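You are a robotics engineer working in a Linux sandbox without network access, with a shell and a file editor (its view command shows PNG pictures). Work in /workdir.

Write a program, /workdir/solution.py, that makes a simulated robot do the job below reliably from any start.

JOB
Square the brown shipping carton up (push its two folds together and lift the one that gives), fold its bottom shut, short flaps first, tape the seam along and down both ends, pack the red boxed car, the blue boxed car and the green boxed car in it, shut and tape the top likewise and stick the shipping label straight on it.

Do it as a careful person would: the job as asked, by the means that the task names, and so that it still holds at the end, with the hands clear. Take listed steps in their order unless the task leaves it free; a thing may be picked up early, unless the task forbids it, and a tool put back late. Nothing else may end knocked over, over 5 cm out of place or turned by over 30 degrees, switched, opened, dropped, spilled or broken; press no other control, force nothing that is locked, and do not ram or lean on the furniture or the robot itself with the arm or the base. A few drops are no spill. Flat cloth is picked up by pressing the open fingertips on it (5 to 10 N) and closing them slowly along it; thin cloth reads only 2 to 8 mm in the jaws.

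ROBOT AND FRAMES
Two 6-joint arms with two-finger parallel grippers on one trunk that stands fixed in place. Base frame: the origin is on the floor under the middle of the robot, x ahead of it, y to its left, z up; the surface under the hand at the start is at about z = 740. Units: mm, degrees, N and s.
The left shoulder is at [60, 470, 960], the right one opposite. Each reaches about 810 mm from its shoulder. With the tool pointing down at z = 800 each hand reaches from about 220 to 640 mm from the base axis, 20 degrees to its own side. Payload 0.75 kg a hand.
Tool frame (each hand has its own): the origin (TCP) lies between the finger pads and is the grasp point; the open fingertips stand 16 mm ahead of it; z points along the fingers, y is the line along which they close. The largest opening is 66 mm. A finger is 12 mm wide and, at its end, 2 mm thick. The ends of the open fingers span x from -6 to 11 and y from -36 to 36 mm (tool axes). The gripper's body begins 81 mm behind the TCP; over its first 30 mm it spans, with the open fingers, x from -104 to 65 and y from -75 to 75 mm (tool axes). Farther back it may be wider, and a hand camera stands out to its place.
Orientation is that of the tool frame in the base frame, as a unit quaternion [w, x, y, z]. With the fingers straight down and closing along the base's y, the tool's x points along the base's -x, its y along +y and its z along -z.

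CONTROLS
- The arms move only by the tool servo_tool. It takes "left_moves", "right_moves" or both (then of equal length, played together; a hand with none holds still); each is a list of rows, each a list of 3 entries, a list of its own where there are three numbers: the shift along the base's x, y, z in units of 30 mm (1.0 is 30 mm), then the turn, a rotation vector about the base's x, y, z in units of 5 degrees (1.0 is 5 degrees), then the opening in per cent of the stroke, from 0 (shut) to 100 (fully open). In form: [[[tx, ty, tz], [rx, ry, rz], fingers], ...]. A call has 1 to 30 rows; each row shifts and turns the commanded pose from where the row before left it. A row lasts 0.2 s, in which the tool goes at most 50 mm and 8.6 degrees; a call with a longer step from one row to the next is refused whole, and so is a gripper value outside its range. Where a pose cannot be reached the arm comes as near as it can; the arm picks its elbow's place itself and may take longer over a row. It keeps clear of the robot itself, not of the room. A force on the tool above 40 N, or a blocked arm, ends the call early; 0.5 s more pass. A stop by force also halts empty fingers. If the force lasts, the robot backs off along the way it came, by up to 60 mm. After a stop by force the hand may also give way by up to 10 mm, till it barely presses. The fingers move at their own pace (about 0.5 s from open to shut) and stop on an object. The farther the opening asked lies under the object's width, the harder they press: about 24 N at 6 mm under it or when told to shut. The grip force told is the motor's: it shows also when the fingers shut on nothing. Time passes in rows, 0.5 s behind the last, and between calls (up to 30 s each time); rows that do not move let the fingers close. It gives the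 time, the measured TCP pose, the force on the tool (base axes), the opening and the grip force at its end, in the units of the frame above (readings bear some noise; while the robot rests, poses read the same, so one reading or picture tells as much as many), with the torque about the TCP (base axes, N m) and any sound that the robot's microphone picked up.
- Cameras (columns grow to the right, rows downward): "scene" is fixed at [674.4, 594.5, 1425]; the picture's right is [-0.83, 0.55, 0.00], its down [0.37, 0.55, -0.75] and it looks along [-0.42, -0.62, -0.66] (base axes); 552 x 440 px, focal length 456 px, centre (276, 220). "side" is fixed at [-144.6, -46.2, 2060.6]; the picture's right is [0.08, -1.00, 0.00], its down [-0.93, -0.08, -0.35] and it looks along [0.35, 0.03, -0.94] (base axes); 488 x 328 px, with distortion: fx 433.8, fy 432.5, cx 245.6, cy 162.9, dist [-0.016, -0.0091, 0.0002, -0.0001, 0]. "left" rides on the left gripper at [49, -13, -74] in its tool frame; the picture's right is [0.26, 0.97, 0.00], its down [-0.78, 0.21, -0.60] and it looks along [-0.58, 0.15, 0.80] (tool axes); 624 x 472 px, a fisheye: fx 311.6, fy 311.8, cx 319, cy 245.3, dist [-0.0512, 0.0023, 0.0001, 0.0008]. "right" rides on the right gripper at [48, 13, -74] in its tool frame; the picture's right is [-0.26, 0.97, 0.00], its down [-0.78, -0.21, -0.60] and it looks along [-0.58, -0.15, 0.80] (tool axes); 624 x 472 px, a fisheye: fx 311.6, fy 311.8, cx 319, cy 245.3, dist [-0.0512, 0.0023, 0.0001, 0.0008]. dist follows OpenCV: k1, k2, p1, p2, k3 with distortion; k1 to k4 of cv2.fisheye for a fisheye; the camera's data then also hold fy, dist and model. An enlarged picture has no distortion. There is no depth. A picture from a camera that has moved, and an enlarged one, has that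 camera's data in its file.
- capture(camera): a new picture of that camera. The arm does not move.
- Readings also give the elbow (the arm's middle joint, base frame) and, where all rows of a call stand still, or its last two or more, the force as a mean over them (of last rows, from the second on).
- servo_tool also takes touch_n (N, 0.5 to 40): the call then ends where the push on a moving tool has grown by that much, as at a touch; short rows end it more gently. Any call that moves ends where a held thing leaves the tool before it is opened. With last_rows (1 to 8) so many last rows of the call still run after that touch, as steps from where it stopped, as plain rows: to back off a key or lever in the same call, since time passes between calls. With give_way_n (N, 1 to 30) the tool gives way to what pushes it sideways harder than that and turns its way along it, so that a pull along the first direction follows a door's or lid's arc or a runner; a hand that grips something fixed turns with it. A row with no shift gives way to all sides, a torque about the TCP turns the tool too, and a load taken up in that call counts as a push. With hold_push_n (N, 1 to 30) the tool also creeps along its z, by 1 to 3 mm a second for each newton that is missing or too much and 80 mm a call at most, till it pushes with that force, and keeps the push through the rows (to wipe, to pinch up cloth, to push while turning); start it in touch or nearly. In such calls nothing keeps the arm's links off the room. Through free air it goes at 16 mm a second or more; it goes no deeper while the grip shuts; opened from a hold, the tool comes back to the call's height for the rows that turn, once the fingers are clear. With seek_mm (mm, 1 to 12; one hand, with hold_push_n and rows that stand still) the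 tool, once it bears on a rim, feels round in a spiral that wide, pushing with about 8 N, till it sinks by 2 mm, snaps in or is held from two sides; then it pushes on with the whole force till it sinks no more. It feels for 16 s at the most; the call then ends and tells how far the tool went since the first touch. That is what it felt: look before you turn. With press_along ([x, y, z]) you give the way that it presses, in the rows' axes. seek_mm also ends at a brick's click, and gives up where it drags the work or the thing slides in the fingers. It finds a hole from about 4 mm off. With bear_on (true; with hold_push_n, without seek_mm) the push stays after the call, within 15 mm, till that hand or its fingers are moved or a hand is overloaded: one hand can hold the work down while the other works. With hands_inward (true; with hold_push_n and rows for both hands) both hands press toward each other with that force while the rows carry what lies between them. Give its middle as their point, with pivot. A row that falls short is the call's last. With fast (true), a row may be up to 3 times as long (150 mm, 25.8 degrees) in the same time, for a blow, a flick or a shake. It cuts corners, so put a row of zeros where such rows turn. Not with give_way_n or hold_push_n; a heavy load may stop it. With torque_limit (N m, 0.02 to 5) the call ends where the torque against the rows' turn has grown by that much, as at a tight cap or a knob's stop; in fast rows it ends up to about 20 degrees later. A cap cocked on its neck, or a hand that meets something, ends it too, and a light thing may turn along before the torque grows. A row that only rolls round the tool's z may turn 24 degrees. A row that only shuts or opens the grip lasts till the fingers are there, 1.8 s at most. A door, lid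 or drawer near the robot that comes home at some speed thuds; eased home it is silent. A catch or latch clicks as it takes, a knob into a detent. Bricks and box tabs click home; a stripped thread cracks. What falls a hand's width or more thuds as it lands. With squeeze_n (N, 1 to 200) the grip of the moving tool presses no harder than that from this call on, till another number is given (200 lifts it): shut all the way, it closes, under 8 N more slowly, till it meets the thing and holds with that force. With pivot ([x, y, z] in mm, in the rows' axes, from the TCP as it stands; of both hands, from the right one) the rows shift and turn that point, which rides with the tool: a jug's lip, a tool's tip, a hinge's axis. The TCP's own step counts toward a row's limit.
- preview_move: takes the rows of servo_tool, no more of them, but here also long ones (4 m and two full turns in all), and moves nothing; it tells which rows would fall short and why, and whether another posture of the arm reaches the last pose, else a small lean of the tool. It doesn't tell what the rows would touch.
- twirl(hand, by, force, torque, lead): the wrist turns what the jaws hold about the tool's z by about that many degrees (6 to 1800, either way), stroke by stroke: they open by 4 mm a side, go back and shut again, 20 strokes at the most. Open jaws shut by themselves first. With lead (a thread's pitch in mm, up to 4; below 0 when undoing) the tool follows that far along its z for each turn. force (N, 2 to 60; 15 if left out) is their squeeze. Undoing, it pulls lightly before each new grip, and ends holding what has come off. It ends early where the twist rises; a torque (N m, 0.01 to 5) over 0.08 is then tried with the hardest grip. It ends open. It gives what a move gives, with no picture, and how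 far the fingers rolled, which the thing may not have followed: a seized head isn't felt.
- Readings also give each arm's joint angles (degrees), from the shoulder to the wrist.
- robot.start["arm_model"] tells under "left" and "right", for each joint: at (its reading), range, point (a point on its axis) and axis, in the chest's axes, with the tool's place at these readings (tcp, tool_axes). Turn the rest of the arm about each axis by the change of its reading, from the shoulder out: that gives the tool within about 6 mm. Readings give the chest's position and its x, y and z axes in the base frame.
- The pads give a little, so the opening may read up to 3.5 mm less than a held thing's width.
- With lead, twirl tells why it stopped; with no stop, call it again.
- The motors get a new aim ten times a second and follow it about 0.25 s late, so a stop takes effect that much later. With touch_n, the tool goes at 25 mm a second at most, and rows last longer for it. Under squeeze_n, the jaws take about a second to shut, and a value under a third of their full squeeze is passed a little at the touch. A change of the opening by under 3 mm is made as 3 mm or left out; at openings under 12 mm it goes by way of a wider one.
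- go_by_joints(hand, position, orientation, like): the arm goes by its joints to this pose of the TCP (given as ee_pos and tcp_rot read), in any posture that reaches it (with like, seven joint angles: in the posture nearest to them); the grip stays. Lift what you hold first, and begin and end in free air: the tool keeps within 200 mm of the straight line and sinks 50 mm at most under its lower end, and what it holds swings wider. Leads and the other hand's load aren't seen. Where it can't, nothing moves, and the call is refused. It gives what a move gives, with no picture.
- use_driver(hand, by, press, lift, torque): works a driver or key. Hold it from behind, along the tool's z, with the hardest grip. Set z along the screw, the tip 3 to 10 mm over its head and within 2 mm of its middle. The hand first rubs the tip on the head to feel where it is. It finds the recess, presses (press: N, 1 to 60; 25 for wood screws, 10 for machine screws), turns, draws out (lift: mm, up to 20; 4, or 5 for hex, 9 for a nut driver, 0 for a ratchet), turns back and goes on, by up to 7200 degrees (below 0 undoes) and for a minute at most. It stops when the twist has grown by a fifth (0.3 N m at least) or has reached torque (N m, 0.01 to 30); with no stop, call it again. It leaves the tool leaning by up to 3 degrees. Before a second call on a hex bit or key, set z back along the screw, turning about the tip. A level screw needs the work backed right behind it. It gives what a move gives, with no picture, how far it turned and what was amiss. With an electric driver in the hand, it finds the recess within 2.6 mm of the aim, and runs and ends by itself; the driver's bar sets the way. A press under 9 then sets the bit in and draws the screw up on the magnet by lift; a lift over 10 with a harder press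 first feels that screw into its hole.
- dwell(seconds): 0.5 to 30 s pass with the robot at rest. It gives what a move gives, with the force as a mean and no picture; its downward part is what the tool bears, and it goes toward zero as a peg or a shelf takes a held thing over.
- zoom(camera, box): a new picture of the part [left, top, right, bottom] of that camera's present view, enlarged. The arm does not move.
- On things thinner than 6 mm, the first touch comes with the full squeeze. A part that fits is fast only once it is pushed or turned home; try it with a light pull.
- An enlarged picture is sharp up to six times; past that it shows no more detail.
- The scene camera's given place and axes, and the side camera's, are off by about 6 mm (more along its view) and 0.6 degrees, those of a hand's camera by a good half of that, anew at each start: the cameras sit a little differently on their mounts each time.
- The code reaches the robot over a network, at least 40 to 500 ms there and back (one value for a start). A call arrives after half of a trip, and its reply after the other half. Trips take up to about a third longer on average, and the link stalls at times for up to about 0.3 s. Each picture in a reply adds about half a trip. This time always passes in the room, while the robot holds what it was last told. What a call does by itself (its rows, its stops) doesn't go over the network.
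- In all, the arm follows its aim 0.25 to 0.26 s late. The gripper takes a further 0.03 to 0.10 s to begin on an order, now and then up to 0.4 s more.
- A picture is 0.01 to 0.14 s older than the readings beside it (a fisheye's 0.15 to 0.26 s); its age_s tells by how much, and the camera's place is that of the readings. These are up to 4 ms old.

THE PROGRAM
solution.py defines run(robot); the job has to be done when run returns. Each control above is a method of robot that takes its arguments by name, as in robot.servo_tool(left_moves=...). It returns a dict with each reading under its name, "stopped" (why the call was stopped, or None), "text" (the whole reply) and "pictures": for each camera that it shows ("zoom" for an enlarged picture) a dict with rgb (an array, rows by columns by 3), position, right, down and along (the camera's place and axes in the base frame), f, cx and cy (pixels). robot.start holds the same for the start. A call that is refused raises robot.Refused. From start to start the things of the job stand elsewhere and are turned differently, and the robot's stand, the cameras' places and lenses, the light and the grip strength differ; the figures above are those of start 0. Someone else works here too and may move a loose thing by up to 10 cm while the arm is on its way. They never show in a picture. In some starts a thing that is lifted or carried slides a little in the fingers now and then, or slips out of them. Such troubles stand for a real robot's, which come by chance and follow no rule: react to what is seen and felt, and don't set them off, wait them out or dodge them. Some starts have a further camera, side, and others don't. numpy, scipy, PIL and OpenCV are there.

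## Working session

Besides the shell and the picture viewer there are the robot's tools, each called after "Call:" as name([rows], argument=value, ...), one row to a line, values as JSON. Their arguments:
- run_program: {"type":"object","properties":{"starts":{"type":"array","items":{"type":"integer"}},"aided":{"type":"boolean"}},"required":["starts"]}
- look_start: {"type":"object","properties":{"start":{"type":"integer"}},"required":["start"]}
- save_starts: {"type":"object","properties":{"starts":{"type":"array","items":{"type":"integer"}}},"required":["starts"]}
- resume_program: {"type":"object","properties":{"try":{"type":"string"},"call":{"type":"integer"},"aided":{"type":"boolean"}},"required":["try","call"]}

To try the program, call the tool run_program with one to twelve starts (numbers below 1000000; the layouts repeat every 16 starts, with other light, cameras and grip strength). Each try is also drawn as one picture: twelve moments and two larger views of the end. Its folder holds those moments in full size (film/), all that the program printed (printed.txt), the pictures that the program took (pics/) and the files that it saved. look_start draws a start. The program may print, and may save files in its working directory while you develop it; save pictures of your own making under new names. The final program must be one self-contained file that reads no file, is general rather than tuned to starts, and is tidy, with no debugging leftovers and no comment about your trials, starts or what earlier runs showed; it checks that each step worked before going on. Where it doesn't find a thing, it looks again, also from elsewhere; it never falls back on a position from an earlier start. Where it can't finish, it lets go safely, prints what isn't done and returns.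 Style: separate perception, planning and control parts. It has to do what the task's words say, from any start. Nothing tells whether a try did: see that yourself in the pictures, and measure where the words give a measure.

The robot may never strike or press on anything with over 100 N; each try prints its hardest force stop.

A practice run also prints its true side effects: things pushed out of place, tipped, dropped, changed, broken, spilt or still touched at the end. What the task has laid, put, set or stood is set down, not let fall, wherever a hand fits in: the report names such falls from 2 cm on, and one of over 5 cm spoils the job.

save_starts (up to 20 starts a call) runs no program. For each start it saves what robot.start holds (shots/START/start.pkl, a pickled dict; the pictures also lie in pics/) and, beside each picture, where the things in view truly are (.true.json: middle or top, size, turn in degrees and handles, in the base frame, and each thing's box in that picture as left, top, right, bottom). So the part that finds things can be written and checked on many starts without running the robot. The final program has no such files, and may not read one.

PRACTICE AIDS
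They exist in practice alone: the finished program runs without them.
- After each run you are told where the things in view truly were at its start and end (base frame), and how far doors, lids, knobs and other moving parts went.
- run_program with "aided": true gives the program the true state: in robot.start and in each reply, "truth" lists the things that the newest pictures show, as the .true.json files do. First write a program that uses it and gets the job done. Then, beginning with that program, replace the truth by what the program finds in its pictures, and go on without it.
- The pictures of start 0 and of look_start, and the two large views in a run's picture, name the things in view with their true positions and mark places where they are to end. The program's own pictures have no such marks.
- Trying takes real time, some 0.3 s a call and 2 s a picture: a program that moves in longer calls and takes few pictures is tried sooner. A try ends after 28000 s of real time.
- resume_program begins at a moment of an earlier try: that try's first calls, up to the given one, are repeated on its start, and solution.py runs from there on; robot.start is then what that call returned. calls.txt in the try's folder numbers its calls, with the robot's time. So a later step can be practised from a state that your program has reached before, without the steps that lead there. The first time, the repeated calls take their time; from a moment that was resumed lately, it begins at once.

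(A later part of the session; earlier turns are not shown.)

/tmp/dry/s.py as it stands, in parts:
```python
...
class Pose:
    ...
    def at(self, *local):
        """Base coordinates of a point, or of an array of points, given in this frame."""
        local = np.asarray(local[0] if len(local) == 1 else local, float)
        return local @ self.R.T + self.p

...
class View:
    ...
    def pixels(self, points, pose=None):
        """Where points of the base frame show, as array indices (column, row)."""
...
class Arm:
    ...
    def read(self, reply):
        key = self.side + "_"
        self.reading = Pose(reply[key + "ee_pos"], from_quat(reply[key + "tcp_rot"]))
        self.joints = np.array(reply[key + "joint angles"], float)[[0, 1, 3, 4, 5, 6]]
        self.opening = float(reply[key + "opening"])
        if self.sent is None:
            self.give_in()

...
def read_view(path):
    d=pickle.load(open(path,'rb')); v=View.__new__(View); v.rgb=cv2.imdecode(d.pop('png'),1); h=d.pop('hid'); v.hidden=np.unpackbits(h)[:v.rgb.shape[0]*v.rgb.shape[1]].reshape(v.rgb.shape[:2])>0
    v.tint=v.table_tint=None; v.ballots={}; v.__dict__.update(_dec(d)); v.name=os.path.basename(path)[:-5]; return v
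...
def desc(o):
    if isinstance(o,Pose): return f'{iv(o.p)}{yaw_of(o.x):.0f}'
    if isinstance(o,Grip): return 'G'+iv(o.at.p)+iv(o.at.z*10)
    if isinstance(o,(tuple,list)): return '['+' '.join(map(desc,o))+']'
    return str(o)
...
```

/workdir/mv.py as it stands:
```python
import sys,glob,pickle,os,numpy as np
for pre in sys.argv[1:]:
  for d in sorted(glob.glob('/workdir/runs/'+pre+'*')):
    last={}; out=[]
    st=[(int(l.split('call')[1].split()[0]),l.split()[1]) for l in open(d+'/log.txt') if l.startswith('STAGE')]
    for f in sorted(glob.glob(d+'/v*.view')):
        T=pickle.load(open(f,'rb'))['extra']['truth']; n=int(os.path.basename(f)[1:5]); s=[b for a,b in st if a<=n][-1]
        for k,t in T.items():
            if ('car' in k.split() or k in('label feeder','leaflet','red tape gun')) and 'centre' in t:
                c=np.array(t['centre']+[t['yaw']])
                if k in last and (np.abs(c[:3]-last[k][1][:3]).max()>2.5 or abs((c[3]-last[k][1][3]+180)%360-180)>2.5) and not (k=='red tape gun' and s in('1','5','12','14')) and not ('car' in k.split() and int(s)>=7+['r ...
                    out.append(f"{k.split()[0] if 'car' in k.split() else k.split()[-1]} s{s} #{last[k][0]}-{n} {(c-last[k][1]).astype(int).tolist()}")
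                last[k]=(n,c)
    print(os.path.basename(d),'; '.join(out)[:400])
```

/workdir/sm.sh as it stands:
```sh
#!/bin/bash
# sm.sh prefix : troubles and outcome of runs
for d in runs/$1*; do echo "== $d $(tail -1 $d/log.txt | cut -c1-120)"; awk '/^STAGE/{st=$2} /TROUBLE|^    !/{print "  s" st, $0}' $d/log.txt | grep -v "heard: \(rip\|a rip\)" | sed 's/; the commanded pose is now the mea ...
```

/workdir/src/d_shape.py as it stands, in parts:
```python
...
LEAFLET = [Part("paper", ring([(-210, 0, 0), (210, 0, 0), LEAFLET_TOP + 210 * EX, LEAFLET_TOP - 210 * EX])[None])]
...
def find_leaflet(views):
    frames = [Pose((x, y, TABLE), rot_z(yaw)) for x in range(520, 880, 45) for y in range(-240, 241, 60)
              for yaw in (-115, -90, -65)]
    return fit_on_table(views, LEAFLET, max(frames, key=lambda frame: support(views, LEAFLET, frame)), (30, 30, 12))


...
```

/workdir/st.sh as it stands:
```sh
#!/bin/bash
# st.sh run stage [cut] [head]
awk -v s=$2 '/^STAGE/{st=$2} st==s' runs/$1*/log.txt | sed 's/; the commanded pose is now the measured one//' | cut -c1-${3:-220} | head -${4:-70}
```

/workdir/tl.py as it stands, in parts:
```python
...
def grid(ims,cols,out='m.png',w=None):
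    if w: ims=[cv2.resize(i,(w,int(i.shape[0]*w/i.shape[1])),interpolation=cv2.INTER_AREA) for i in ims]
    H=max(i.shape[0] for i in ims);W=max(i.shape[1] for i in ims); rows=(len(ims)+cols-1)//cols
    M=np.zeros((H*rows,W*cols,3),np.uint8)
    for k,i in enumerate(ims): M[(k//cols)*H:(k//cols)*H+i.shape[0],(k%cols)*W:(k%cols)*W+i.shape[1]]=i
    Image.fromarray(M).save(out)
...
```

Call:
run_program(starts=[98,99,100,101,110,112], aided=true)

```text
start 98: the program ran to its end; ended at 2035 s after 923 calls; force stops 0; side effects: none; picture: runs/128_start98/film.png
truly, at the start (base frame, mm): brown shipping carton middle [384.0, 182.0, 742.0], turned -58.0 degrees; red boxed car middle [266.0, 432.0, 761.0], turned 66.0 degrees; brown shipping carton inside top [344.0, 157.0, 816.0], turned -58.0 degrees; blue boxed car middle [566.0, 397.0, 761.0], turned 73.0 degrees; green boxed car middle [435.0, 401.0, 761.0], turned 145.0 degrees; shipping label middle [587.0, -175.0, 815.0], turned -87.0 degrees; brown shipping carton back bottom flap middle [383.0, 11.0, 751.0], turned to 0.0 degrees (shut 90.0, open 0.0); brown shipping carton front bottom flap middle [308.0, 134.0, 742.0], turned to 0.0 degrees (shut 90.0, open 0.0); brown shipping carton left bottom flap middle [296.0, 160.0, 748.0], turned to 0.0 degrees (shut 90.0, open 0.0); brown shipping carton back wall middle [460.0, 58.0, 751.0], turned to 178.0 degrees (shut 90.0, open 0.0); brown shipping carton left top flap middle [443.0, 250.0, 748.0], turned to 0.0 degrees (shut 90.0, open 0.0); brown shipping carton left wall middle [370.0, 205.0, 748.0], turned to 2.0 degrees (shut 90.0, open 0.0); brown shipping carton front top flap middle [461.0, 229.0, 742.0], turned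 to 0.0 degrees (shut 90.0, open 0.0); red tape gun middle [339.0, -209.0, 769.0], turned -68.0 degrees; brown shipping carton back top flap middle [537.0, 105.0, 751.0], turned to 0.0 degrees (shut 90.0, open 0.0); label feeder middle [612.0, -174.0, 777.0], turned -87.0 degrees
truly, at the end (base frame, mm): brown shipping carton middle [291.0, 22.0, 795.0], turned 123.0 degrees; red boxed car middle [392.0, 7.0, 769.0], turned 27.0 degrees; brown shipping carton inside top [354.0, 62.0, 748.0], turned 123.0 degrees; blue boxed car middle [319.0, 118.0, 769.0], turned -146.0 degrees; green boxed car middle [352.0, 60.0, 765.0], turned 32.0 degrees; shipping label middle [325.0, 47.0, 850.0], turned 32.0 degrees; guide pillar middle [305.0, -495.0, 775.0], turned -90.0 degrees; guide pillar middle [305.0, -555.0, 775.0], turned -90.0 degrees; cavity insert middle [385.0, -500.0, 753.0], turned 86.0 degrees; cavity insert middle [385.0, -575.0, 753.0], turned -90.0 degrees; red tape gun middle [331.0, -222.0, 769.0], turned -67.0 degrees; cavity insert middle [460.0, -500.0, 753.0], turned -87.0 degrees; cavity insert middle [460.0, -575.0, 753.0], turned 94.0 degrees; clamp bar middle [280.0, -655.0, 746.0], turned -3.0 degrees; brown shipping carton right top flap middle [319.0, 117.0, 844.0], turned to 89.9 degrees (shut 90.0, open 0.0); brown shipping carton right wall middle [299.0, 148.0, 795.0], turned to 90.0 degrees (shut 90.0, open 0.0)
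truly, parts that move: brown shipping carton back bottom flap turns from 90 (shut) to 0 (open) degrees: 0 at the start, -1.7 to 90.3 on the way, 90 at the end; brown shipping carton front bottom flap turns from 90 (shut) to 0 (open) degrees: 0 at the start, 0 to 90.3 on the way, 90 at the end; brown shipping carton left bottom flap turns from 90 (shut) to 0 (open) degrees: 0 at the start, -11.9 to 134.5 on the way, 89.7 at the end; brown shipping carton back wall turns from 90 (shut) to 0 (open) degrees: 178 at the start, 45 to 178 on the way, 90 at the end; brown shipping carton left top flap turns from 90 (shut) to 0 (open) degrees: 0 at the start, 0 to 134.1 on the way, 89.9 at the end; brown shipping carton left wall turns from 90 (shut) to 0 (open) degrees: 2 at the start, 2 to 135 on the way, 90 at the end; brown shipping carton front top flap turns from 90 (shut) to 0 (open) degrees: 0 at the start, -45.6 to 90.3 on the way, 90.2 at the end; brown shipping carton back top flap turns from 90 (shut) to 0 (open) degrees: 0 at the start, -46.4 to 90.3 on the way, 90.1 at the end

start 99: the program ran to its end; ended at 1751 s after 727 calls; force stops 0; side effects: none; picture: runs/128_start99/film.png
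truly, at the start (base frame, mm): red boxed car middle [436.0, 219.0, 761.0], turned -98.0 degrees; brown shipping carton inside top [392.0, 34.0, 816.0], turned -105.0 degrees; blue boxed car middle [334.0, 365.0, 761.0], turned 173.0 degrees; green boxed car middle [546.0, 235.0, 761.0], turned -79.0 degrees; shipping label middle [598.0, -407.0, 815.0], turned -60.0 degrees; brown shipping carton back bottom flap middle [313.0, -95.0, 751.0], turned to 0.0 degrees (shut 90.0, open 0.0); brown shipping carton right bottom flap middle [309.0, -122.0, 744.0], turned to -0.0 degrees (shut 90.0, open 0.0); brown shipping carton back wall middle [399.0, -119.0, 751.0], turned to 178.0 degrees (shut 90.0, open 0.0); brown shipping carton front bottom flap middle [351.0, 45.0, 742.0], turned to 0.0 degrees (shut 90.0, open 0.0); brown shipping carton left bottom flap middle [362.0, 71.0, 748.0], turned to 0.0 degrees (shut 90.0, open 0.0); brown shipping carton right wall middle [392.0, -145.0, 744.0], turned to 2.0 degrees (shut 90.0, open 0.0); brown shipping carton left wall middle [445.0, 48.0, 748.0], turned to 2.0 degrees (shut 90.0, open 0.0); brown shipping carton back top flap middle [486.0, -143.0, 751.0], turned to 0.0 degrees (shut 90.0, open 0.0); brown shipping carton right top flap middle [475.0, -168.0, 744.0], turned to -0.0 degrees (shut 90.0, open 0.0); brown shipping carton front top flap middle [525.0, -3.0, 742.0], turned to 0.0 degrees (shut 90.0, open 0.0); brown shipping carton left top flap middle [528.0, 25.0, 748.0], turned to 0.0 degrees (shut 90.0, open 0.0)
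truly, at the end (base frame, mm): brown shipping carton middle [331.0, -112.0, 795.0], turned 151.0 degrees; red boxed car middle [307.0, -13.0, 769.0], turned 57.0 degrees; brown shipping carton inside top [366.0, -47.0, 748.0], turned 151.0 degrees; blue boxed car middle [428.0, -76.0, 769.0], turned -113.0 degrees; green boxed car middle [366.0, -47.0, 765.0], turned 62.0 degrees; shipping label middle [353.0, -77.0, 850.0], turned 65.0 degrees; red tape gun middle [395.0, -395.0, 769.0], turned -74.0 degrees; guide pillar middle [355.0, -645.0, 775.0], turned -90.0 degrees; guide pillar middle [355.0, -705.0, 775.0], turned -90.0 degrees; cavity insert middle [435.0, -650.0, 753.0], turned 86.0 degrees; brown shipping carton front top flap middle [348.0, -80.0, 848.0], turned to 90.1 degrees (shut 90.0, open 0.0); label feeder middle [620.0, -394.0, 777.0], turned -59.0 degrees; cavity insert middle [510.0, -650.0, 753.0], turned -87.0 degrees; brown shipping carton left top flap middle [424.0, -78.0, 844.0], turned to 89.8 degrees (shut 90.0, open 0.0); cavity insert middle [435.0, -725.0, 753.0], turned -90.0 degrees; brown shipping carton left wall middle [456.0, -95.0, 795.0], turned to 90.0 degrees (shut 90.0, open 0.0)
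truly, parts that move: brown shipping carton back bottom flap turns from 90 (shut) to 0 (open) degrees: 0 at the start, -2.5 to 90.3 on the way, 90 at the end; brown shipping carton right bottom flap turns from 90 (shut) to 0 (open) degrees: -0 at the start, -12.1 to 134.3 on the way, 89.7 at the end; brown shipping carton back wall turns from 90 (shut) to 0 (open) degrees: 178 at the start, 45 to 178 on the way, 90 at the end; brown shipping carton front bottom flap turns from 90 (shut) to 0 (open) degrees: 0 at the start, 0 to 90.3 on the way, 90 at the end; brown shipping carton left bottom flap turns from 90 (shut) to 0 (open) degrees: 0 at the start, -10.7 to 134 on the way, 89.7 at the end; brown shipping carton right wall turns from 90 (shut) to 0 (open) degrees: 2 at the start, 2 to 135 on the way, 90 at the end; brown shipping carton left wall turns from 90 (shut) to 0 (open) degrees: 2 at the start, 2 to 135 on the way, 90 at the end; brown shipping carton back top flap turns from 90 (shut) to 0 (open) degrees: 0 at the start, -44 to 90.4 on the way, 90.1 at the end

start 100: the program ran to its end; ended at 1633 s after 749 calls; force stops 0; side effects: none; picture: runs/128_start100/film.png
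truly, at the start (base frame, mm): brown shipping carton middle [396.0, 104.0, 742.0], turned -105.0 degrees; red boxed car middle [308.0, 383.0, 761.0], turned -74.0 degrees; brown shipping carton inside top [351.0, 116.0, 816.0], turned -105.0 degrees; blue boxed car middle [395.0, 399.0, 761.0], turned -92.0 degrees; green boxed car middle [531.0, 328.0, 761.0], turned -60.0 degrees; shipping label middle [584.0, -281.0, 815.0], turned -66.0 degrees; brown shipping carton back bottom flap middle [271.0, -12.0, 751.0], turned to 0.0 degrees (shut 90.0, open 0.0); brown shipping carton back wall middle [358.0, -36.0, 751.0], turned to 178.0 degrees (shut 90.0, open 0.0); brown shipping carton front bottom flap middle [309.0, 127.0, 742.0], turned to 0.0 degrees (shut 90.0, open 0.0); brown shipping carton back top flap middle [445.0, -60.0, 751.0], turned to 0.0 degrees (shut 90.0, open 0.0); brown shipping carton left bottom flap middle [321.0, 153.0, 748.0], turned to 0.0 degrees (shut 90.0, open 0.0); brown shipping carton left wall middle [404.0, 130.0, 748.0], turned to 2.0 degrees (shut 90.0, open 0.0); brown shipping carton front top flap middle [483.0, 80.0, 742.0], turned to 0.0 degrees (shut 90.0, open 0.0); brown shipping carton left top flap middle [487.0, 107.0, 748.0], turned to 0.0 degrees (shut 90.0, open 0.0); red tape gun middle [405.0, -314.0, 769.0], turned -72.0 degrees; label feeder middle [608.0, -270.0, 777.0], turned -66.0 degrees
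truly, at the end (base frame, mm): brown shipping carton middle [341.0, -113.0, 795.0], turned 150.0 degrees; red boxed car middle [439.0, -83.0, 769.0], turned 56.0 degrees; brown shipping carton inside top [378.0, -49.0, 748.0], turned 150.0 degrees; blue boxed car middle [318.0, -17.0, 769.0], turned -114.0 degrees; green boxed car middle [379.0, -47.0, 765.0], turned -119.0 degrees; shipping label middle [363.0, -72.0, 850.0], turned 61.0 degrees; guide pillar middle [355.0, -545.0, 775.0], turned -90.0 degrees; red tape gun middle [403.0, -308.0, 769.0], turned -62.0 degrees; guide pillar middle [355.0, -605.0, 775.0], turned -90.0 degrees; cavity insert middle [435.0, -550.0, 753.0], turned 86.0 degrees; cavity insert middle [435.0, -625.0, 753.0], turned -90.0 degrees; cavity insert middle [510.0, -550.0, 753.0], turned -87.0 degrees; clamp bar middle [330.0, -705.0, 746.0], turned -3.0 degrees; brown shipping carton front top flap middle [360.0, -81.0, 848.0], turned to 90.2 degrees (shut 90.0, open 0.0); cavity insert middle [510.0, -625.0, 753.0], turned 94.0 degrees; brown shipping carton left top flap middle [435.0, -81.0, 844.0], turned to 89.9 degrees (shut 90.0, open 0.0)
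truly, parts that move: brown shipping carton back bottom flap turns from 90 (shut) to 0 (open) degrees: 0 at the start, -2.2 to 90.3 on the way, 90 at the end; brown shipping carton back wall turns from 90 (shut) to 0 (open) degrees: 178 at the start, 45 to 178 on the way, 90.1 at the end; brown shipping carton front bottom flap turns from 90 (shut) to 0 (open) degrees: 0 at the start, 0 to 90.3 on the way, 90 at the end; brown shipping carton back top flap turns from 90 (shut) to 0 (open) degrees: 0 at the start, -44.5 to 90.4 on the way, 90.1 at the end; brown shipping carton left bottom flap turns from 90 (shut) to 0 (open) degrees: 0 at the start, -9.9 to 134.3 on the way, 89.7 at the end; brown shipping carton left wall turns from 90 (shut) to 0 (open) degrees: 2 at the start, 2 to 135 on the way, 89.9 at the end; brown shipping carton front top flap turns from 90 (shut) to 0 (open) degrees: 0 at the start, -45.8 to 90.3 on the way, 90.2 at the end; brown shipping carton left top flap turns from 90 (shut) to 0 (open) degrees: 0 at the start, -0.1 to 134.5 on the way, 89.9 at the end

start 101: the program ran to its end; ended at 1763 s after 771 calls; force stops 0; side effects: none; picture: runs/128_start101/film.png
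truly, at the start (base frame, mm): brown shipping carton middle [408.0, -8.0, 742.0], turned -106.0 degrees; red boxed car middle [303.0, 210.0, 761.0], turned 111.0 degrees; brown shipping carton inside top [363.0, 5.0, 816.0], turned -106.0 degrees; blue boxed car middle [410.0, 213.0, 761.0], turned -78.0 degrees; green boxed car middle [550.0, 184.0, 761.0], turned -19.0 degrees; shipping label middle [558.0, -328.0, 815.0], turned -95.0 degrees; brown shipping carton back bottom flap middle [281.0, -122.0, 751.0], turned to 0.0 degrees (shut 90.0, open 0.0); brown shipping carton back wall middle [368.0, -147.0, 751.0], turned to 178.0 degrees (shut 90.0, open 0.0); brown shipping carton right bottom flap middle [277.0, -150.0, 744.0], turned to -0.0 degrees (shut 90.0, open 0.0); brown shipping carton right wall middle [360.0, -174.0, 744.0], turned to 2.0 degrees (shut 90.0, open 0.0); brown shipping carton back top flap middle [454.0, -173.0, 751.0], turned to 0.0 degrees (shut 90.0, open 0.0); brown shipping carton front bottom flap middle [322.0, 17.0, 742.0], turned to 0.0 degrees (shut 90.0, open 0.0); brown shipping carton right top flap middle [443.0, -198.0, 744.0], turned to -0.0 degrees (shut 90.0, open 0.0); brown shipping carton left bottom flap middle [333.0, 42.0, 748.0], turned to 0.0 degrees (shut 90.0, open 0.0); brown shipping carton left wall middle [416.0, 18.0, 748.0], turned to 2.0 degrees (shut 90.0, open 0.0); brown shipping carton front top flap middle [495.0, -33.0, 742.0], turned to 0.0 degrees (shut 90.0, open 0.0)
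truly, at the end (base frame, mm): brown shipping carton middle [332.0, -113.0, 795.0], turned 151.0 degrees; red boxed car middle [308.0, -15.0, 769.0], turned -124.0 degrees; brown shipping carton inside top [368.0, -49.0, 748.0], turned 151.0 degrees; blue boxed car middle [428.0, -79.0, 769.0], turned 66.0 degrees; green boxed car middle [368.0, -47.0, 765.0], turned 61.0 degrees; shipping label middle [352.0, -73.0, 850.0], turned 64.0 degrees; red tape gun middle [392.0, -446.0, 769.0], turned -80.0 degrees; guide pillar middle [355.0, -695.0, 775.0], turned -90.0 degrees; brown shipping carton front top flap middle [350.0, -81.0, 848.0], turned to 90.2 degrees (shut 90.0, open 0.0); label feeder middle [584.0, -330.0, 777.0], turned -95.0 degrees; brown shipping carton left top flap middle [425.0, -80.0, 844.0], turned to 89.9 degrees (shut 90.0, open 0.0); cavity insert middle [435.0, -700.0, 753.0], turned 86.0 degrees; guide pillar middle [355.0, -755.0, 775.0], turned -90.0 degrees; spot lamp middle [535.0, 639.0, 747.0], turned -84.0 degrees; brown shipping carton left wall middle [457.0, -98.0, 795.0], turned to 90.0 degrees (shut 90.0, open 0.0); cavity insert middle [510.0, -700.0, 753.0], turned -87.0 degrees
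truly, parts that move: brown shipping carton back bottom flap turns from 90 (shut) to 0 (open) degrees: 0 at the start, -2.4 to 90.3 on the way, 90 at the end; brown shipping carton back wall turns from 90 (shut) to 0 (open) degrees: 178 at the start, 45 to 178 on the way, 90 at the end; brown shipping carton right bottom flap turns from 90 (shut) to 0 (open) degrees: -0 at the start, -11.7 to 135.4 on the way, 89.7 at the end; brown shipping carton right wall turns from 90 (shut) to 0 (open) degrees: 2 at the start, 2 to 135 on the way, 90 at the end; brown shipping carton back top flap turns from 90 (shut) to 0 (open) degrees: 0 at the start, -45.1 to 90.3 on the way, 90.1 at the end; brown shipping carton front bottom flap turns from 90 (shut) to 0 (open) degrees: 0 at the start, 0 to 90.3 on the way, 90 at the end; brown shipping carton right top flap turns from 90 (shut) to 0 (open) degrees: -0 at the start, -0 to 134.4 on the way, 89.9 at the end; brown shipping carton left bottom flap turns from 90 (shut) to 0 (open) degrees: 0 at the start, -11.2 to 133.3 on the way, 89.7 at the end

start 110: the program ran to its end; ended at 2008 s after 948 calls; force stops 0; side effects: none; picture: runs/128_start110/film.png
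truly, at the start (base frame, mm): brown shipping carton middle [361.0, 111.0, 742.0], turned -101.0 degrees; red boxed car middle [266.0, 329.0, 761.0], turned -86.0 degrees; brown shipping carton inside top [315.0, 121.0, 816.0], turned -101.0 degrees; blue boxed car middle [458.0, 335.0, 761.0], turned -95.0 degrees; green boxed car middle [548.0, 107.0, 761.0], turned -98.0 degrees; shipping label middle [497.0, -310.0, 815.0], turned -62.0 degrees; brown shipping carton back wall middle [332.0, -31.0, 751.0], turned to 178.0 degrees (shut 90.0, open 0.0); brown shipping carton back top flap middle [421.0, -48.0, 751.0], turned to 0.0 degrees (shut 90.0, open 0.0); brown shipping carton back bottom flap middle [244.0, -13.0, 751.0], turned to 0.0 degrees (shut 90.0, open 0.0); brown shipping carton front top flap middle [449.0, 94.0, 742.0], turned to 0.0 degrees (shut 90.0, open 0.0); brown shipping carton left wall middle [366.0, 138.0, 748.0], turned to 2.0 degrees (shut 90.0, open 0.0); brown shipping carton left bottom flap middle [282.0, 155.0, 748.0], turned to 0.0 degrees (shut 90.0, open 0.0); brown shipping carton left top flap middle [451.0, 121.0, 748.0], turned to 0.0 degrees (shut 90.0, open 0.0); brown shipping carton front bottom flap middle [273.0, 129.0, 742.0], turned to 0.0 degrees (shut 90.0, open 0.0); red tape gun middle [309.0, -312.0, 769.0], turned -73.0 degrees; label feeder middle [520.0, -297.0, 777.0], turned -62.0 degrees
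truly, at the end (base frame, mm): brown shipping carton middle [337.0, -102.0, 795.0], turned 152.0 degrees; red boxed car middle [433.0, -66.0, 769.0], turned -123.0 degrees; brown shipping carton inside top [372.0, -36.0, 748.0], turned 152.0 degrees; blue boxed car middle [312.0, -6.0, 769.0], turned -113.0 degrees; green boxed car middle [373.0, -35.0, 765.0], turned -118.0 degrees; shipping label middle [359.0, -64.0, 850.0], turned 65.0 degrees; red tape gun middle [313.0, -316.0, 769.0], turned -82.0 degrees; guide pillar middle [305.0, -595.0, 775.0], turned -90.0 degrees; cavity insert middle [385.0, -600.0, 753.0], turned 86.0 degrees; guide pillar middle [305.0, -655.0, 775.0], turned -90.0 degrees; cavity insert middle [460.0, -600.0, 753.0], turned -87.0 degrees; label feeder middle [521.0, -297.0, 777.0], turned -62.0 degrees; cavity insert middle [385.0, -675.0, 753.0], turned -90.0 degrees; cavity insert middle [460.0, -675.0, 753.0], turned 94.0 degrees; brown shipping carton front top flap middle [354.0, -69.0, 848.0], turned to 90.2 degrees (shut 90.0, open 0.0); clamp bar middle [280.0, -755.0, 746.0], turned -3.0 degrees
truly, parts that move: brown shipping carton back wall turns from 90 (shut) to 0 (open) degrees: 178 at the start, 45 to 178 on the way, 89.9 at the end; brown shipping carton back top flap turns from 90 (shut) to 0 (open) degrees: 0 at the start, -46.7 to 90.4 on the way, 90.2 at the end; brown shipping carton back bottom flap turns from 90 (shut) to 0 (open) degrees: 0 at the start, -1.4 to 90.3 on the way, 90 at the end; brown shipping carton front top flap turns from 90 (shut) to 0 (open) degrees: 0 at the start, -43.5 to 90.3 on the way, 90.2 at the end; brown shipping carton left wall turns from 90 (shut) to 0 (open) degrees: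 2 at the start, 2 to 135 on the way, 90.1 at the end; brown shipping carton left bottom flap turns from 90 (shut) to 0 (open) degrees: 0 at the start, -11.9 to 134.6 on the way, 89.7 at the end; brown shipping carton left top flap turns from 90 (shut) to 0 (open) degrees: 0 at the start, 0 to 134.2 on the way, 89.8 at the end; brown shipping carton front bottom flap turns from 90 (shut) to 0 (open) degrees: 0 at the start, 0 to 90.3 on the way, 90 at the end

start 112: the program ran to its end; ended at 1638 s after 769 calls; force stops 0; side effects: none; picture: runs/128_start112/film.png
truly, at the start (base frame, mm): brown shipping carton middle [297.0, 29.0, 742.0], turned -61.0 degrees; red boxed car middle [226.0, 232.0, 761.0], turned 85.0 degrees; brown shipping carton inside top [256.0, 6.0, 816.0], turned -61.0 degrees; blue boxed car middle [338.0, 291.0, 761.0], turned -85.0 degrees; green boxed car middle [529.0, 259.0, 761.0], turned 63.0 degrees; shipping label middle [430.0, -291.0, 815.0], turned -77.0 degrees; brown shipping carton left top flap middle [359.0, 95.0, 748.0], turned to 0.0 degrees (shut 90.0, open 0.0); brown shipping carton front top flap middle [376.0, 73.0, 742.0], turned to 0.0 degrees (shut 90.0, open 0.0); brown shipping carton left wall middle [283.0, 53.0, 748.0], turned to 2.0 degrees (shut 90.0, open 0.0); brown shipping carton back wall middle [367.0, -98.0, 751.0], turned to 178.0 degrees (shut 90.0, open 0.0); brown shipping carton left bottom flap middle [208.0, 12.0, 748.0], turned to 0.0 degrees (shut 90.0, open 0.0); brown shipping carton front bottom flap middle [218.0, -14.0, 742.0], turned to 0.0 degrees (shut 90.0, open 0.0); brown shipping carton back bottom flap middle [288.0, -141.0, 751.0], turned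 to 0.0 degrees (shut 90.0, open 0.0); brown shipping carton back top flap middle [446.0, -54.0, 751.0], turned to 0.0 degrees (shut 90.0, open 0.0); label feeder middle [456.0, -285.0, 777.0], turned -77.0 degrees; carton leaflet middle [668.0, -101.0, 873.0], turned -84.0 degrees
truly, at the end (base frame, mm): brown shipping carton middle [318.0, -103.0, 795.0], turned 145.0 degrees; red boxed car middle [415.0, -81.0, 769.0], turned 50.0 degrees; brown shipping carton inside top [361.0, -42.0, 748.0], turned 145.0 degrees; blue boxed car middle [303.0, -6.0, 769.0], turned -119.0 degrees; green boxed car middle [359.0, -43.0, 765.0], turned 55.0 degrees; shipping label middle [343.0, -65.0, 850.0], turned 55.0 degrees; red tape gun middle [287.0, -403.0, 769.0], turned -96.0 degrees; label feeder middle [457.0, -285.0, 777.0], turned -77.0 degrees; guide pillar middle [255.0, -645.0, 775.0], turned -90.0 degrees; cavity insert middle [335.0, -650.0, 753.0], turned 86.0 degrees; cavity insert middle [410.0, -650.0, 753.0], turned -87.0 degrees; guide pillar middle [255.0, -705.0, 775.0], turned -90.0 degrees; brown shipping carton front top flap middle [339.0, -72.0, 848.0], turned to 90.2 degrees (shut 90.0, open 0.0); cavity insert middle [335.0, -725.0, 753.0], turned -90.0 degrees; brown shipping carton left top flap middle [414.0, -78.0, 844.0], turned to 89.9 degrees (shut 90.0, open 0.0); cavity insert middle [410.0, -725.0, 753.0], turned 94.0 degrees
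truly, parts that move: brown shipping carton left top flap turns from 90 (shut) to 0 (open) degrees: 0 at the start, 0 to 134.2 on the way, 89.9 at the end; brown shipping carton front top flap turns from 90 (shut) to 0 (open) degrees: 0 at the start, -44 to 90.3 on the way, 90.2 at the end; brown shipping carton left wall turns from 90 (shut) to 0 (open) degrees: 2 at the start, 2 to 135 on the way, 90 at the end; brown shipping carton back wall turns from 90 (shut) to 0 (open) degrees: 178 at the start, 45 to 178 on the way, 90 at the end; brown shipping carton left bottom flap turns from 90 (shut) to 0 (open) degrees: 0 at the start, -11.3 to 134.6 on the way, 89.7 at the end; brown shipping carton front bottom flap turns from 90 (shut) to 0 (open) degrees: 0 at the start, -0.1 to 90.3 on the way, 90 at the end; brown shipping carton back bottom flap turns from 90 (shut) to 0 (open) degrees: 0 at the start, -1 to 90.3 on the way, 90 at the end; brown shipping carton back top flap turns from 90 (shut) to 0 (open) degrees: 0 at the start, -46.8 to 90.4 on the way, 90.2 at the end
```

```bash
cd /workdir; ./sm.sh 128 200 12; python3 mv.py 128 | cut -c1-260; cat > /tmp/v.py <<'EOF'
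exec(open('/workdir/tl.py').read())
d='/workdir/runs/125_start95/'
V=[read_view(f) for f in sorted(glob.glob(d+'v00[45]*.view'))][-6:]
print([v.name for v in V], [t['centre']+[t['yaw']] for v in V for k,t in v.extra['truth'].items() if 'leaflet' in k][:1])
f=find_leaflet(V); print(desc(f.frame),f.agreement)
ims=[]
for v in V:
    im=v.rgb.copy(); P=f.frame.at(LEAFLET[0].rings[0]); cv2.polylines(im,[np.int32(v.pixels(P))],True,(255,0,255),1); ims.append(im)
grid(ims,3,w=420)
EOF
python3 /tmp/v.py
```

```text
== runs/128_start100 END call 749 clock 1632.8 cpu 293
  s5     ! 327 servo_tool  ['heard: snap']
  s12     ! 645 servo_tool  ['heard: snap']
== runs/128_start101 END call 771 clock 1762.9 cpu 251
  s5     ! 327 servo_tool  ['heard: snap']
  s12     ! 684 servo_tool  ['heard: snap']
== runs/128_start110 END call 948 clock 2007.9 cpu 256
  s5     ! 306 servo_tool  ['heard: snap']
  s12     ! 645 servo_tool  ['heard: snap, rip']
  s12     ! 674 servo_tool  ['heard: snap, rip']
  s12     ! 677 servo_tool  ['heard: snap']
  s12     ! 722 servo_tool  ['heard: snap, rip']
  s12     ! 755 servo_tool  ['heard: snap']
  s12     ! 840 servo_tool  ['heard: snap']
== runs/128_start112 END call 769 clock 1637.7 cpu 266
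  s5     ! 312 servo_tool  ['heard: snap']
  s12     ! 668 servo_tool  ['heard: snap']
== runs/128_start98 END call 923 clock 2034.7 cpu 306
  s5     ! 316 servo_tool  ['heard: snap']
  s12     ! 656 servo_tool  ['heard: snap']
  s12     ! 729 servo_tool  ['heard: snap']
  s12     ! 806 servo_tool  ['heard: snap']
== runs/128_start99 END call 727 clock 1750.6 cpu 280
  s5     ! 298 servo_tool  ['heard: snap']
  s12     ! 643 servo_tool  ['heard: snap']
128_start100 gun s2 #74-92 [5, -5, 0, 42]
128_start101 
128_start110 gun s2 #68-88 [0, -10, 0, 3]
128_start112 gun s2 #69-87 [45, 42, 0, 8]; red s2 #88-100 [7, 22, 0, 14]; blue s2 #88-100 [1, 3, 0, 0]; green s2 #88-100 [3, 3, 0, 3]; blue s2 #107-133 [1, 4, 0, 0]; green s2 #107-133 [0, 7, 0, 0]
128_start98 gun s2 #71-89 [62, -111, 0, 38]
128_start99 
['v0048left', 'v0051right', 'v0053right', 'v0055scene', 'v0056side', 'v0059left'] []
(765,59,740)-86 0.45358473
```

View /workdir/m.png

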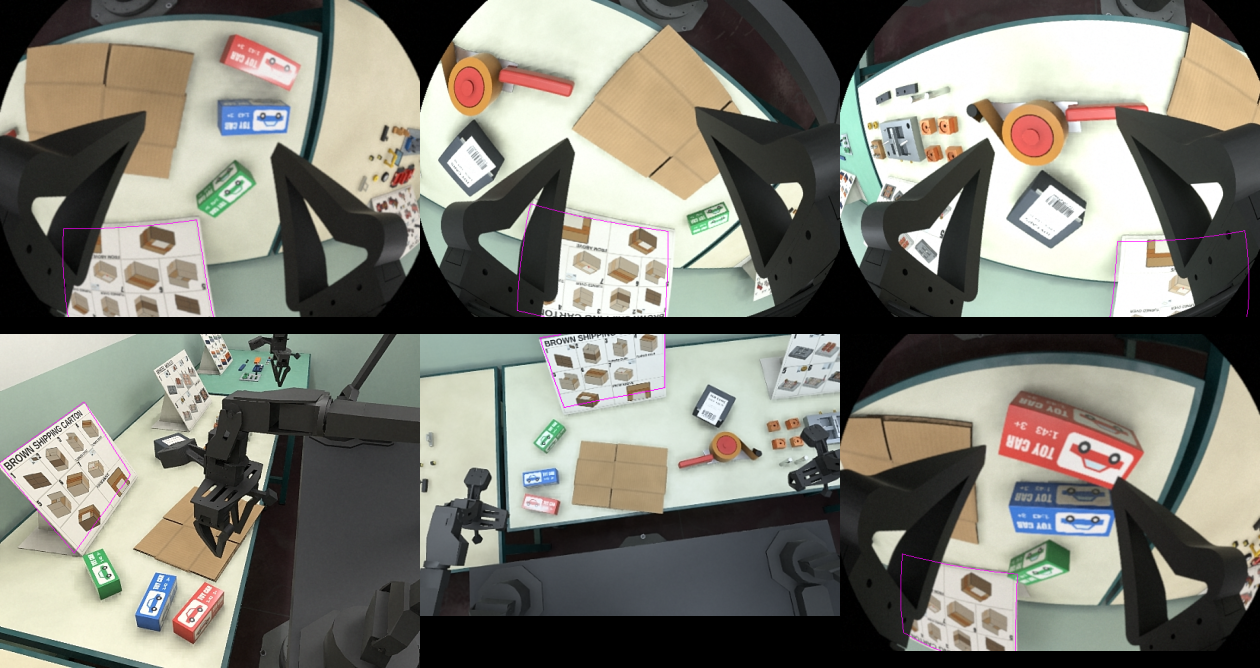

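```bash
cd /workdir && for r in 98 110; do echo "== $r"; ./st.sh 128_start$r 12 170 400 | grep -v "reach_for\|do lift\|set_down\|grip right\|do run_tape\|fit stayed" | sed "s/servo_tool  \['heard: //; s/^ *//" | awk '/^!/{printf "%s ", $0; next} {print}' | cut -c1-210 | head -62; done
```

```text
== 98
STAGE 12 taping the top call 589 clock 1325.2 cpu 226
fit carton_stayed card 0607l (377,-19,848)-31 d [ 1.9 -2.6  0.6] a0.87 
chose best_slopes [108 32] 12
fit in_hand tape 0614l,0615r (561,-105,953)167 d [ 3.2  2.6 -3.7  1.1] a0.67 err(43,15,-18) 1 tilt86
chose best_slopes [108 27] 12
do roll 2627 #617 (1,4,4) (1,2,0)
! 622 rip'] do roll 2627 #622 (1,0,0) (15,-12,-2)
! 623 rip'] ! 624 rip'] do roll 2627 #624 (16,-11,-1) (15,-11,0)
do roll 2627 #626 (7,-5,-1) (4,-2,0)
fit in_hand tape 0627r (539,-82,971)151 d [ 2.9 -0.2 -0.3  1.1] a0.67 err(40,5,-18) 2 tilt90
! 631 rip'] ! 632 rip'] do roll 2627 #633 (5,-4,1) (6,-4,0) (9,-6,3) (5,-5,2) (2,1,2) (2,1,2)
! 638 rip, rip, rip'] ! 639 rip, rip, rip'] do roll 2627 #639 (3,4,3) (5,6,7)
! 644 rip'] ! 645 rip'] do roll 2627 #648 (4,8,7) (15,3,10) (12,1,8) (10,2,13) (8,2,13)
! 650 rip'] do roll 2627 #650 (3,4,12) (-11,11,8)
do roll 2627 #652 (-12,12,8) (-13,10,2)
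! 653 rip'] ! 656 snap'] do roll 2627 #656 (6,3,9) (4,4,10) (3,3,8) (2,3,5)
heard False
carton 0665l,0667r (374,-13,848)-30 d (-1,3,0) (80,91,80,90) skew-0 a0.71 | bbf=90 btf=90.3 fbf=90 ftf=90.2 lbf=89.7 ltf=90 lw=89.9 rbf=89.7 rtf=90 err(1,1) 1
vote taped tape 0665l,0667r 0.72
vote taped tape 0669l 0.95
vote taped tape 0671r 0.95
fit carton_stayed card 0685l (375,-15,848)-30 d [ 1.3 -2.7 -0.1] a0.82 
chose best_slopes [108 32] 11
fit in_hand tape 0690l,0691r (563,-94,956)165 d [ 6.9  0.7 -3.4  1.1] a0.67 err(41,13,-19) 4 tilt87
chose best_slopes [108 27] 11
do roll 2627 #693 (1,3,7) (1,2,4)
! 697 rip'] do roll 2627 #697 (-1,1,4) (16,-10,-1)
! 698 rip'] ! 699 rip'] do roll 2627 #699 (17,-11,2) (18,-11,3)
do roll 2627 #701 (7,-5,1) (4,-1,2)
fit in_hand tape 0702r (538,-78,970)153 d [ 2.   1.7 -0.4  1.8] a0.65 err(39,5,-18) 4 tilt90
! 706 rip'] ! 707 rip'] do roll 2627 #708 (6,-4,0) (7,-5,1) (9,-4,3) (5,-4,2) (1,2,2) (1,2,2)
! 714 rip, rip, rip'] ! 715 rip, rip, rip'] do roll 2627 #715 (0,5,2) (3,6,5)
! 718 rip'] do roll 2627 #722 (6,5,6) (16,1,12) (10,0,6) (10,2,12) (9,2,11)
! 724 rip'] do roll 2627 #724 (3,4,11) (-15,13,2)
do roll 2627 #726 (-16,13,2) (-17,11,1)
! 727 rip'] ! 729 snap'] do roll 2627 #730 (6,2,7) (3,2,8) (2,4,8) (2,2,6)
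heard False
carton 0737l,0739r (374,-13,848)-29 d (0,0,0) (80,90,80,90) skew0 a0.72 | bbf=90 btf=90.3 fbf=90 ftf=90.2 lbf=89.7 ltf=90 lw=89.9 rbf=89.7 rtf=90 err(0,1) 0
vote taped tape 0737l,0739r 0.72
vote taped tape 0741l 0.95
vote taped tape 0743r 0.95
fit find tape 0749r (407,-342,740)-29 d [ 7.5 -7.1  0.5] a0.83 err(12,-1,0) 1 tilt0
fit carton_stayed card 0762l (377,-15,848)-29 d [ 3.1 -1.9  0.6] a0.80 
chose best_slopes [108 32] 12
fit in_hand tape 0768l,0769r (564,-94,959)169 d [ 2.3  2.9 -4.   1.2] a0.67 err(42,15,-18) 2 tilt86
chose best_slopes [108 27] 10
do roll 2627 #771 (0,1,5) (2,3,4)
! 776 rip'] do roll 2627 #776 (-1,3,3) (15,-9,-2)
! 777 rip'] ! 778 rip'] do roll 2627 #778 (16,-10,1) (17,-11,2)
do roll 2627 #780 (4,-5,-2) (2,-1,2)
fit in_hand tape 0781r (541,-74,969)156 d [ 3.6  0.2 -0.7  1.3] a0.65 err(41,6,-19) 4 tilt90
! 785 rip'] ! 786 rip'] do roll 2627 #787 (5,-3,0) (5,-4,0) (9,-5,3) (4,-5,2) (1,1,2) (1,0,2)
! 791 rip, rip, rip'] ! 792 rip, rip, rip'] do roll 2627 #792 (-1,4,3) (2,5,5)
! 795 rip'] do roll 2627 #799 (3,5,6) (15,0,13) (10,-1,8) (9,0,11) (9,0,10)
! 801 rip'] do roll 2627 #801 (3,2,10) (-17,11,2)
! 802 rip'] do roll 2627 #803 (-17,12,4) (-19,9,-1)
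! 806 snap'] do roll 2627 #807 (4,0,7) (2,3,8) (2,1,5) (2,1,4)
heard True
carton 0814l,0816r (376,-15,848)-28 d (2,-2,0) (80,90,80,90) skew-0 a0.70 | bbf=90 btf=90.3 fbf=90 ftf=90.2 lbf=89.7 ltf=90 lw=90 rbf=89.7 rtf=90 err(2,0) 1
vote taped tape 0814l,0816r 0.74
vote taped tape 0818l 0.95
vote taped tape 0820r 0.95
== 110
STAGE 12 taping the top call 612 clock 1319.0 cpu 213
fit carton_stayed card 0629l (379,-51,848)-32 d [ 1.6 -0.4 -0.2] a0.82 
chose best_slopes [115 27] 12
fit in_hand tape 0636l,0637r (579,-145,957)153 d [-0.5  3.4 -1.8  1.3] a0.67 err(33,12,-11) -3 tilt87
chose best_slopes [115 27] 12
do roll 2627 #639 (-3,0,-2) (-3,1,-6)
! 644 rip, snap, rip'] do roll 2627 #644 (2,1,6) (12,-7,3)
! 645 snap, rip'] ! 646 rip'] do roll 2627 #646 (11,-8,4) (12,-8,3)
do roll 2627 #648 (8,-8,1) (4,-3,4)
fit in_hand tape 0649r (554,-123,960)151 d [ 1.6 -0.1 -0.5  1.7] a0.73 err(35,9,-12) -2 tilt88
! 653 rip'] ! 654 rip, rip'] do roll 2627 #655 (4,-5,3) (4,-6,2) (5,-8,1) (2,-6,-2) (1,-3,-2) (2,-3,-2)
! 661 rip, rip, rip'] ! 662 rip, rip, rip'] do roll 2627 #662 (0,-2,-1) (0,1,1)
! 665 rip'] ! 666 rip'] do roll 2627 #669 (1,1,2) (4,-1,2) (11,-4,7) (9,-2,10) (7,-4,9)
! 671 rip'] do roll 2627 #671 (2,1,10) (-6,3,6)
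! 673 rip'] do roll 2627 #673 (-8,1,5) (-9,1,3)
! 674 snap, rip'] ! 677 snap'] do roll 2627 #677 (2,-3,8) (1,1,8) (0,1,5) (0,-1,3)
heard False
carton 0684l,0686r (373,-44,848)-30 d (-4,7,0) (80,90,80,90) skew-0 a0.74 | bbf=90 btf=90.3 fbf=90 ftf=90.1 lbf=89.7 ltf=90 lw=90 rbf=89.7 rtf=90 err(0,1) 1
vote taped tape 0684l,0686r 0.74
vote taped tape 0688l 0.95
vote taped tape 0691r 0.95
fit carton_stayed card 0707l (376,-45,848)-31 d [ 3.2 -1.3 -0.9] a0.81 
chose best_slopes [108 27] 11
fit in_hand tape 0713l,0714r (559,-129,963)165 d [ 1.1  7.3 -3.7  0.5] a0.61 err(39,16,-14) -4 tilt85
chose best_slopes [108 27] 12
do roll 2627 #716 (2,1,2) (1,-1,0)
! 721 rip, snap, rip'] do roll 2627 #721 (0,0,4) (13,-13,0)
! 722 snap, rip'] ! 723 rip'] do roll 2627 #723 (15,-11,2) (14,-13,-2)
do roll 2627 #725 (3,-7,-5) (4,-3,1)
fit in_hand tape 0726r (539,-105,970)151 d [ 2.9 -0.5 -0.   2.3] a0.76 err(41,9,-14) -8 tilt88
! 730 rip'] ! 731 rip'] do roll 2627 #732 (3,-6,-1) (5,-8,1) (7,-8,1) (5,-7,-1) (-2,-2,-1) (-1,-2,-2)
! 737 rip, rip, rip'] ! 738 rip, rip, rip'] do roll 2627 #738 (-2,0,-1) (-2,4,1)
! 743 rip'] ! 744 rip'] do roll 2627 #747 (0,5,2) (14,-1,9) (12,-1,10) (9,-1,11) (9,-4,11)
! 749 rip'] do roll 2627 #749 (3,3,12) (-9,7,5)
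! 750 rip'] ! 751 rip'] do roll 2627 #751 (-11,5,2) (-11,5,1)
! 755 snap'] do roll 2627 #755 (6,-3,6) (2,0,6) (4,0,7) (1,0,6)
heard False
carton 0764l,0766r (373,-41,848)-29 d (0,3,0) (80,93,80,90) skew-0 a0.76 | bbf=90 btf=90.3 fbf=90 ftf=90.1 lbf=89.7 ltf=90 lw=90.1 rbf=89.7 rtf=90 err(0,1) 2
vote taped tape 0764l,0766r 0.75
vote taped tape 0768l 0.95
vote taped tape 0771r 0.95
fit find tape 0777r (300,-343,740)-70 d [ 4.9 -7.8 -0.3] a0.86 err(8,-5,0) 1 tilt0
fit carton_stayed card 0791l (375,-41,848)-30 d [ 2.3 -0.2 -1.3] a0.81 
chose best_slopes [115 27] 9
fit in_hand tape 0798l,0799r (574,-131,952)-171 d [ -1.2   1.7 -14.2   1.8] a0.61 err(32,28,-17) 2 tilt76
chose best_slopes [115 27] 10
do roll 2627 #801 (1,3,6) (-1,3,1)
! 805 rip'] do roll 2627 #805 (1,3,4) (13,-10,0)
! 806 rip'] ! 807 rip'] do roll 2627 #807 (14,-11,4) (15,-11,4)
! 808 rip'] do roll 2627 #809 (6,-6,0) (4,-2,3)
fit in_hand tape 0810r (553,-106,961)146 d [1.2 2.  1.5 2.4] a0.75 err(33,8,-12) -5 tilt90
! 814 rip'] ! 815 rip'] do roll 2627 #816 (4,-4,1) (6,-4,2) (7,-8,2) (4,-8,0) (1,0,-1) (1,0,-1)
! 822 rip, rip'] ! 823 rip, rip, rip'] do roll 2627 #823 (-1,1,-2) (-1,5,0)
! 829 rip'] ! 830 rip'] do roll 2627 #833 (-2,5,0) (16,0,11) (11,0,8) (10,1,12) (9,1,11)
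! 835 rip'] do roll 2627 #835 (3,4,10) (-8,10,6)
! 837 rip'] do roll 2627 #837 (-11,7,5) (-12,7,5)
! 840 snap'] do roll 2627 #841 (7,-3,10) (4,0,7) (3,1,7) (2,1,7)
heard True
carton 0850l,0852r (372,-39,848)-27 d (-1,1,0) (80,90,80,90) skew-0 a0.75 | bbf=90 btf=90.3 fbf=90 ftf=90.1 lbf=89.7 ltf=90 lw=90.1 rbf=89.7 rtf=90 err(0,0) 2
vote taped tape 0850l,0852r 0.70
vote taped tape 0854l 0.95
vote taped tape 0857r 0.95
```

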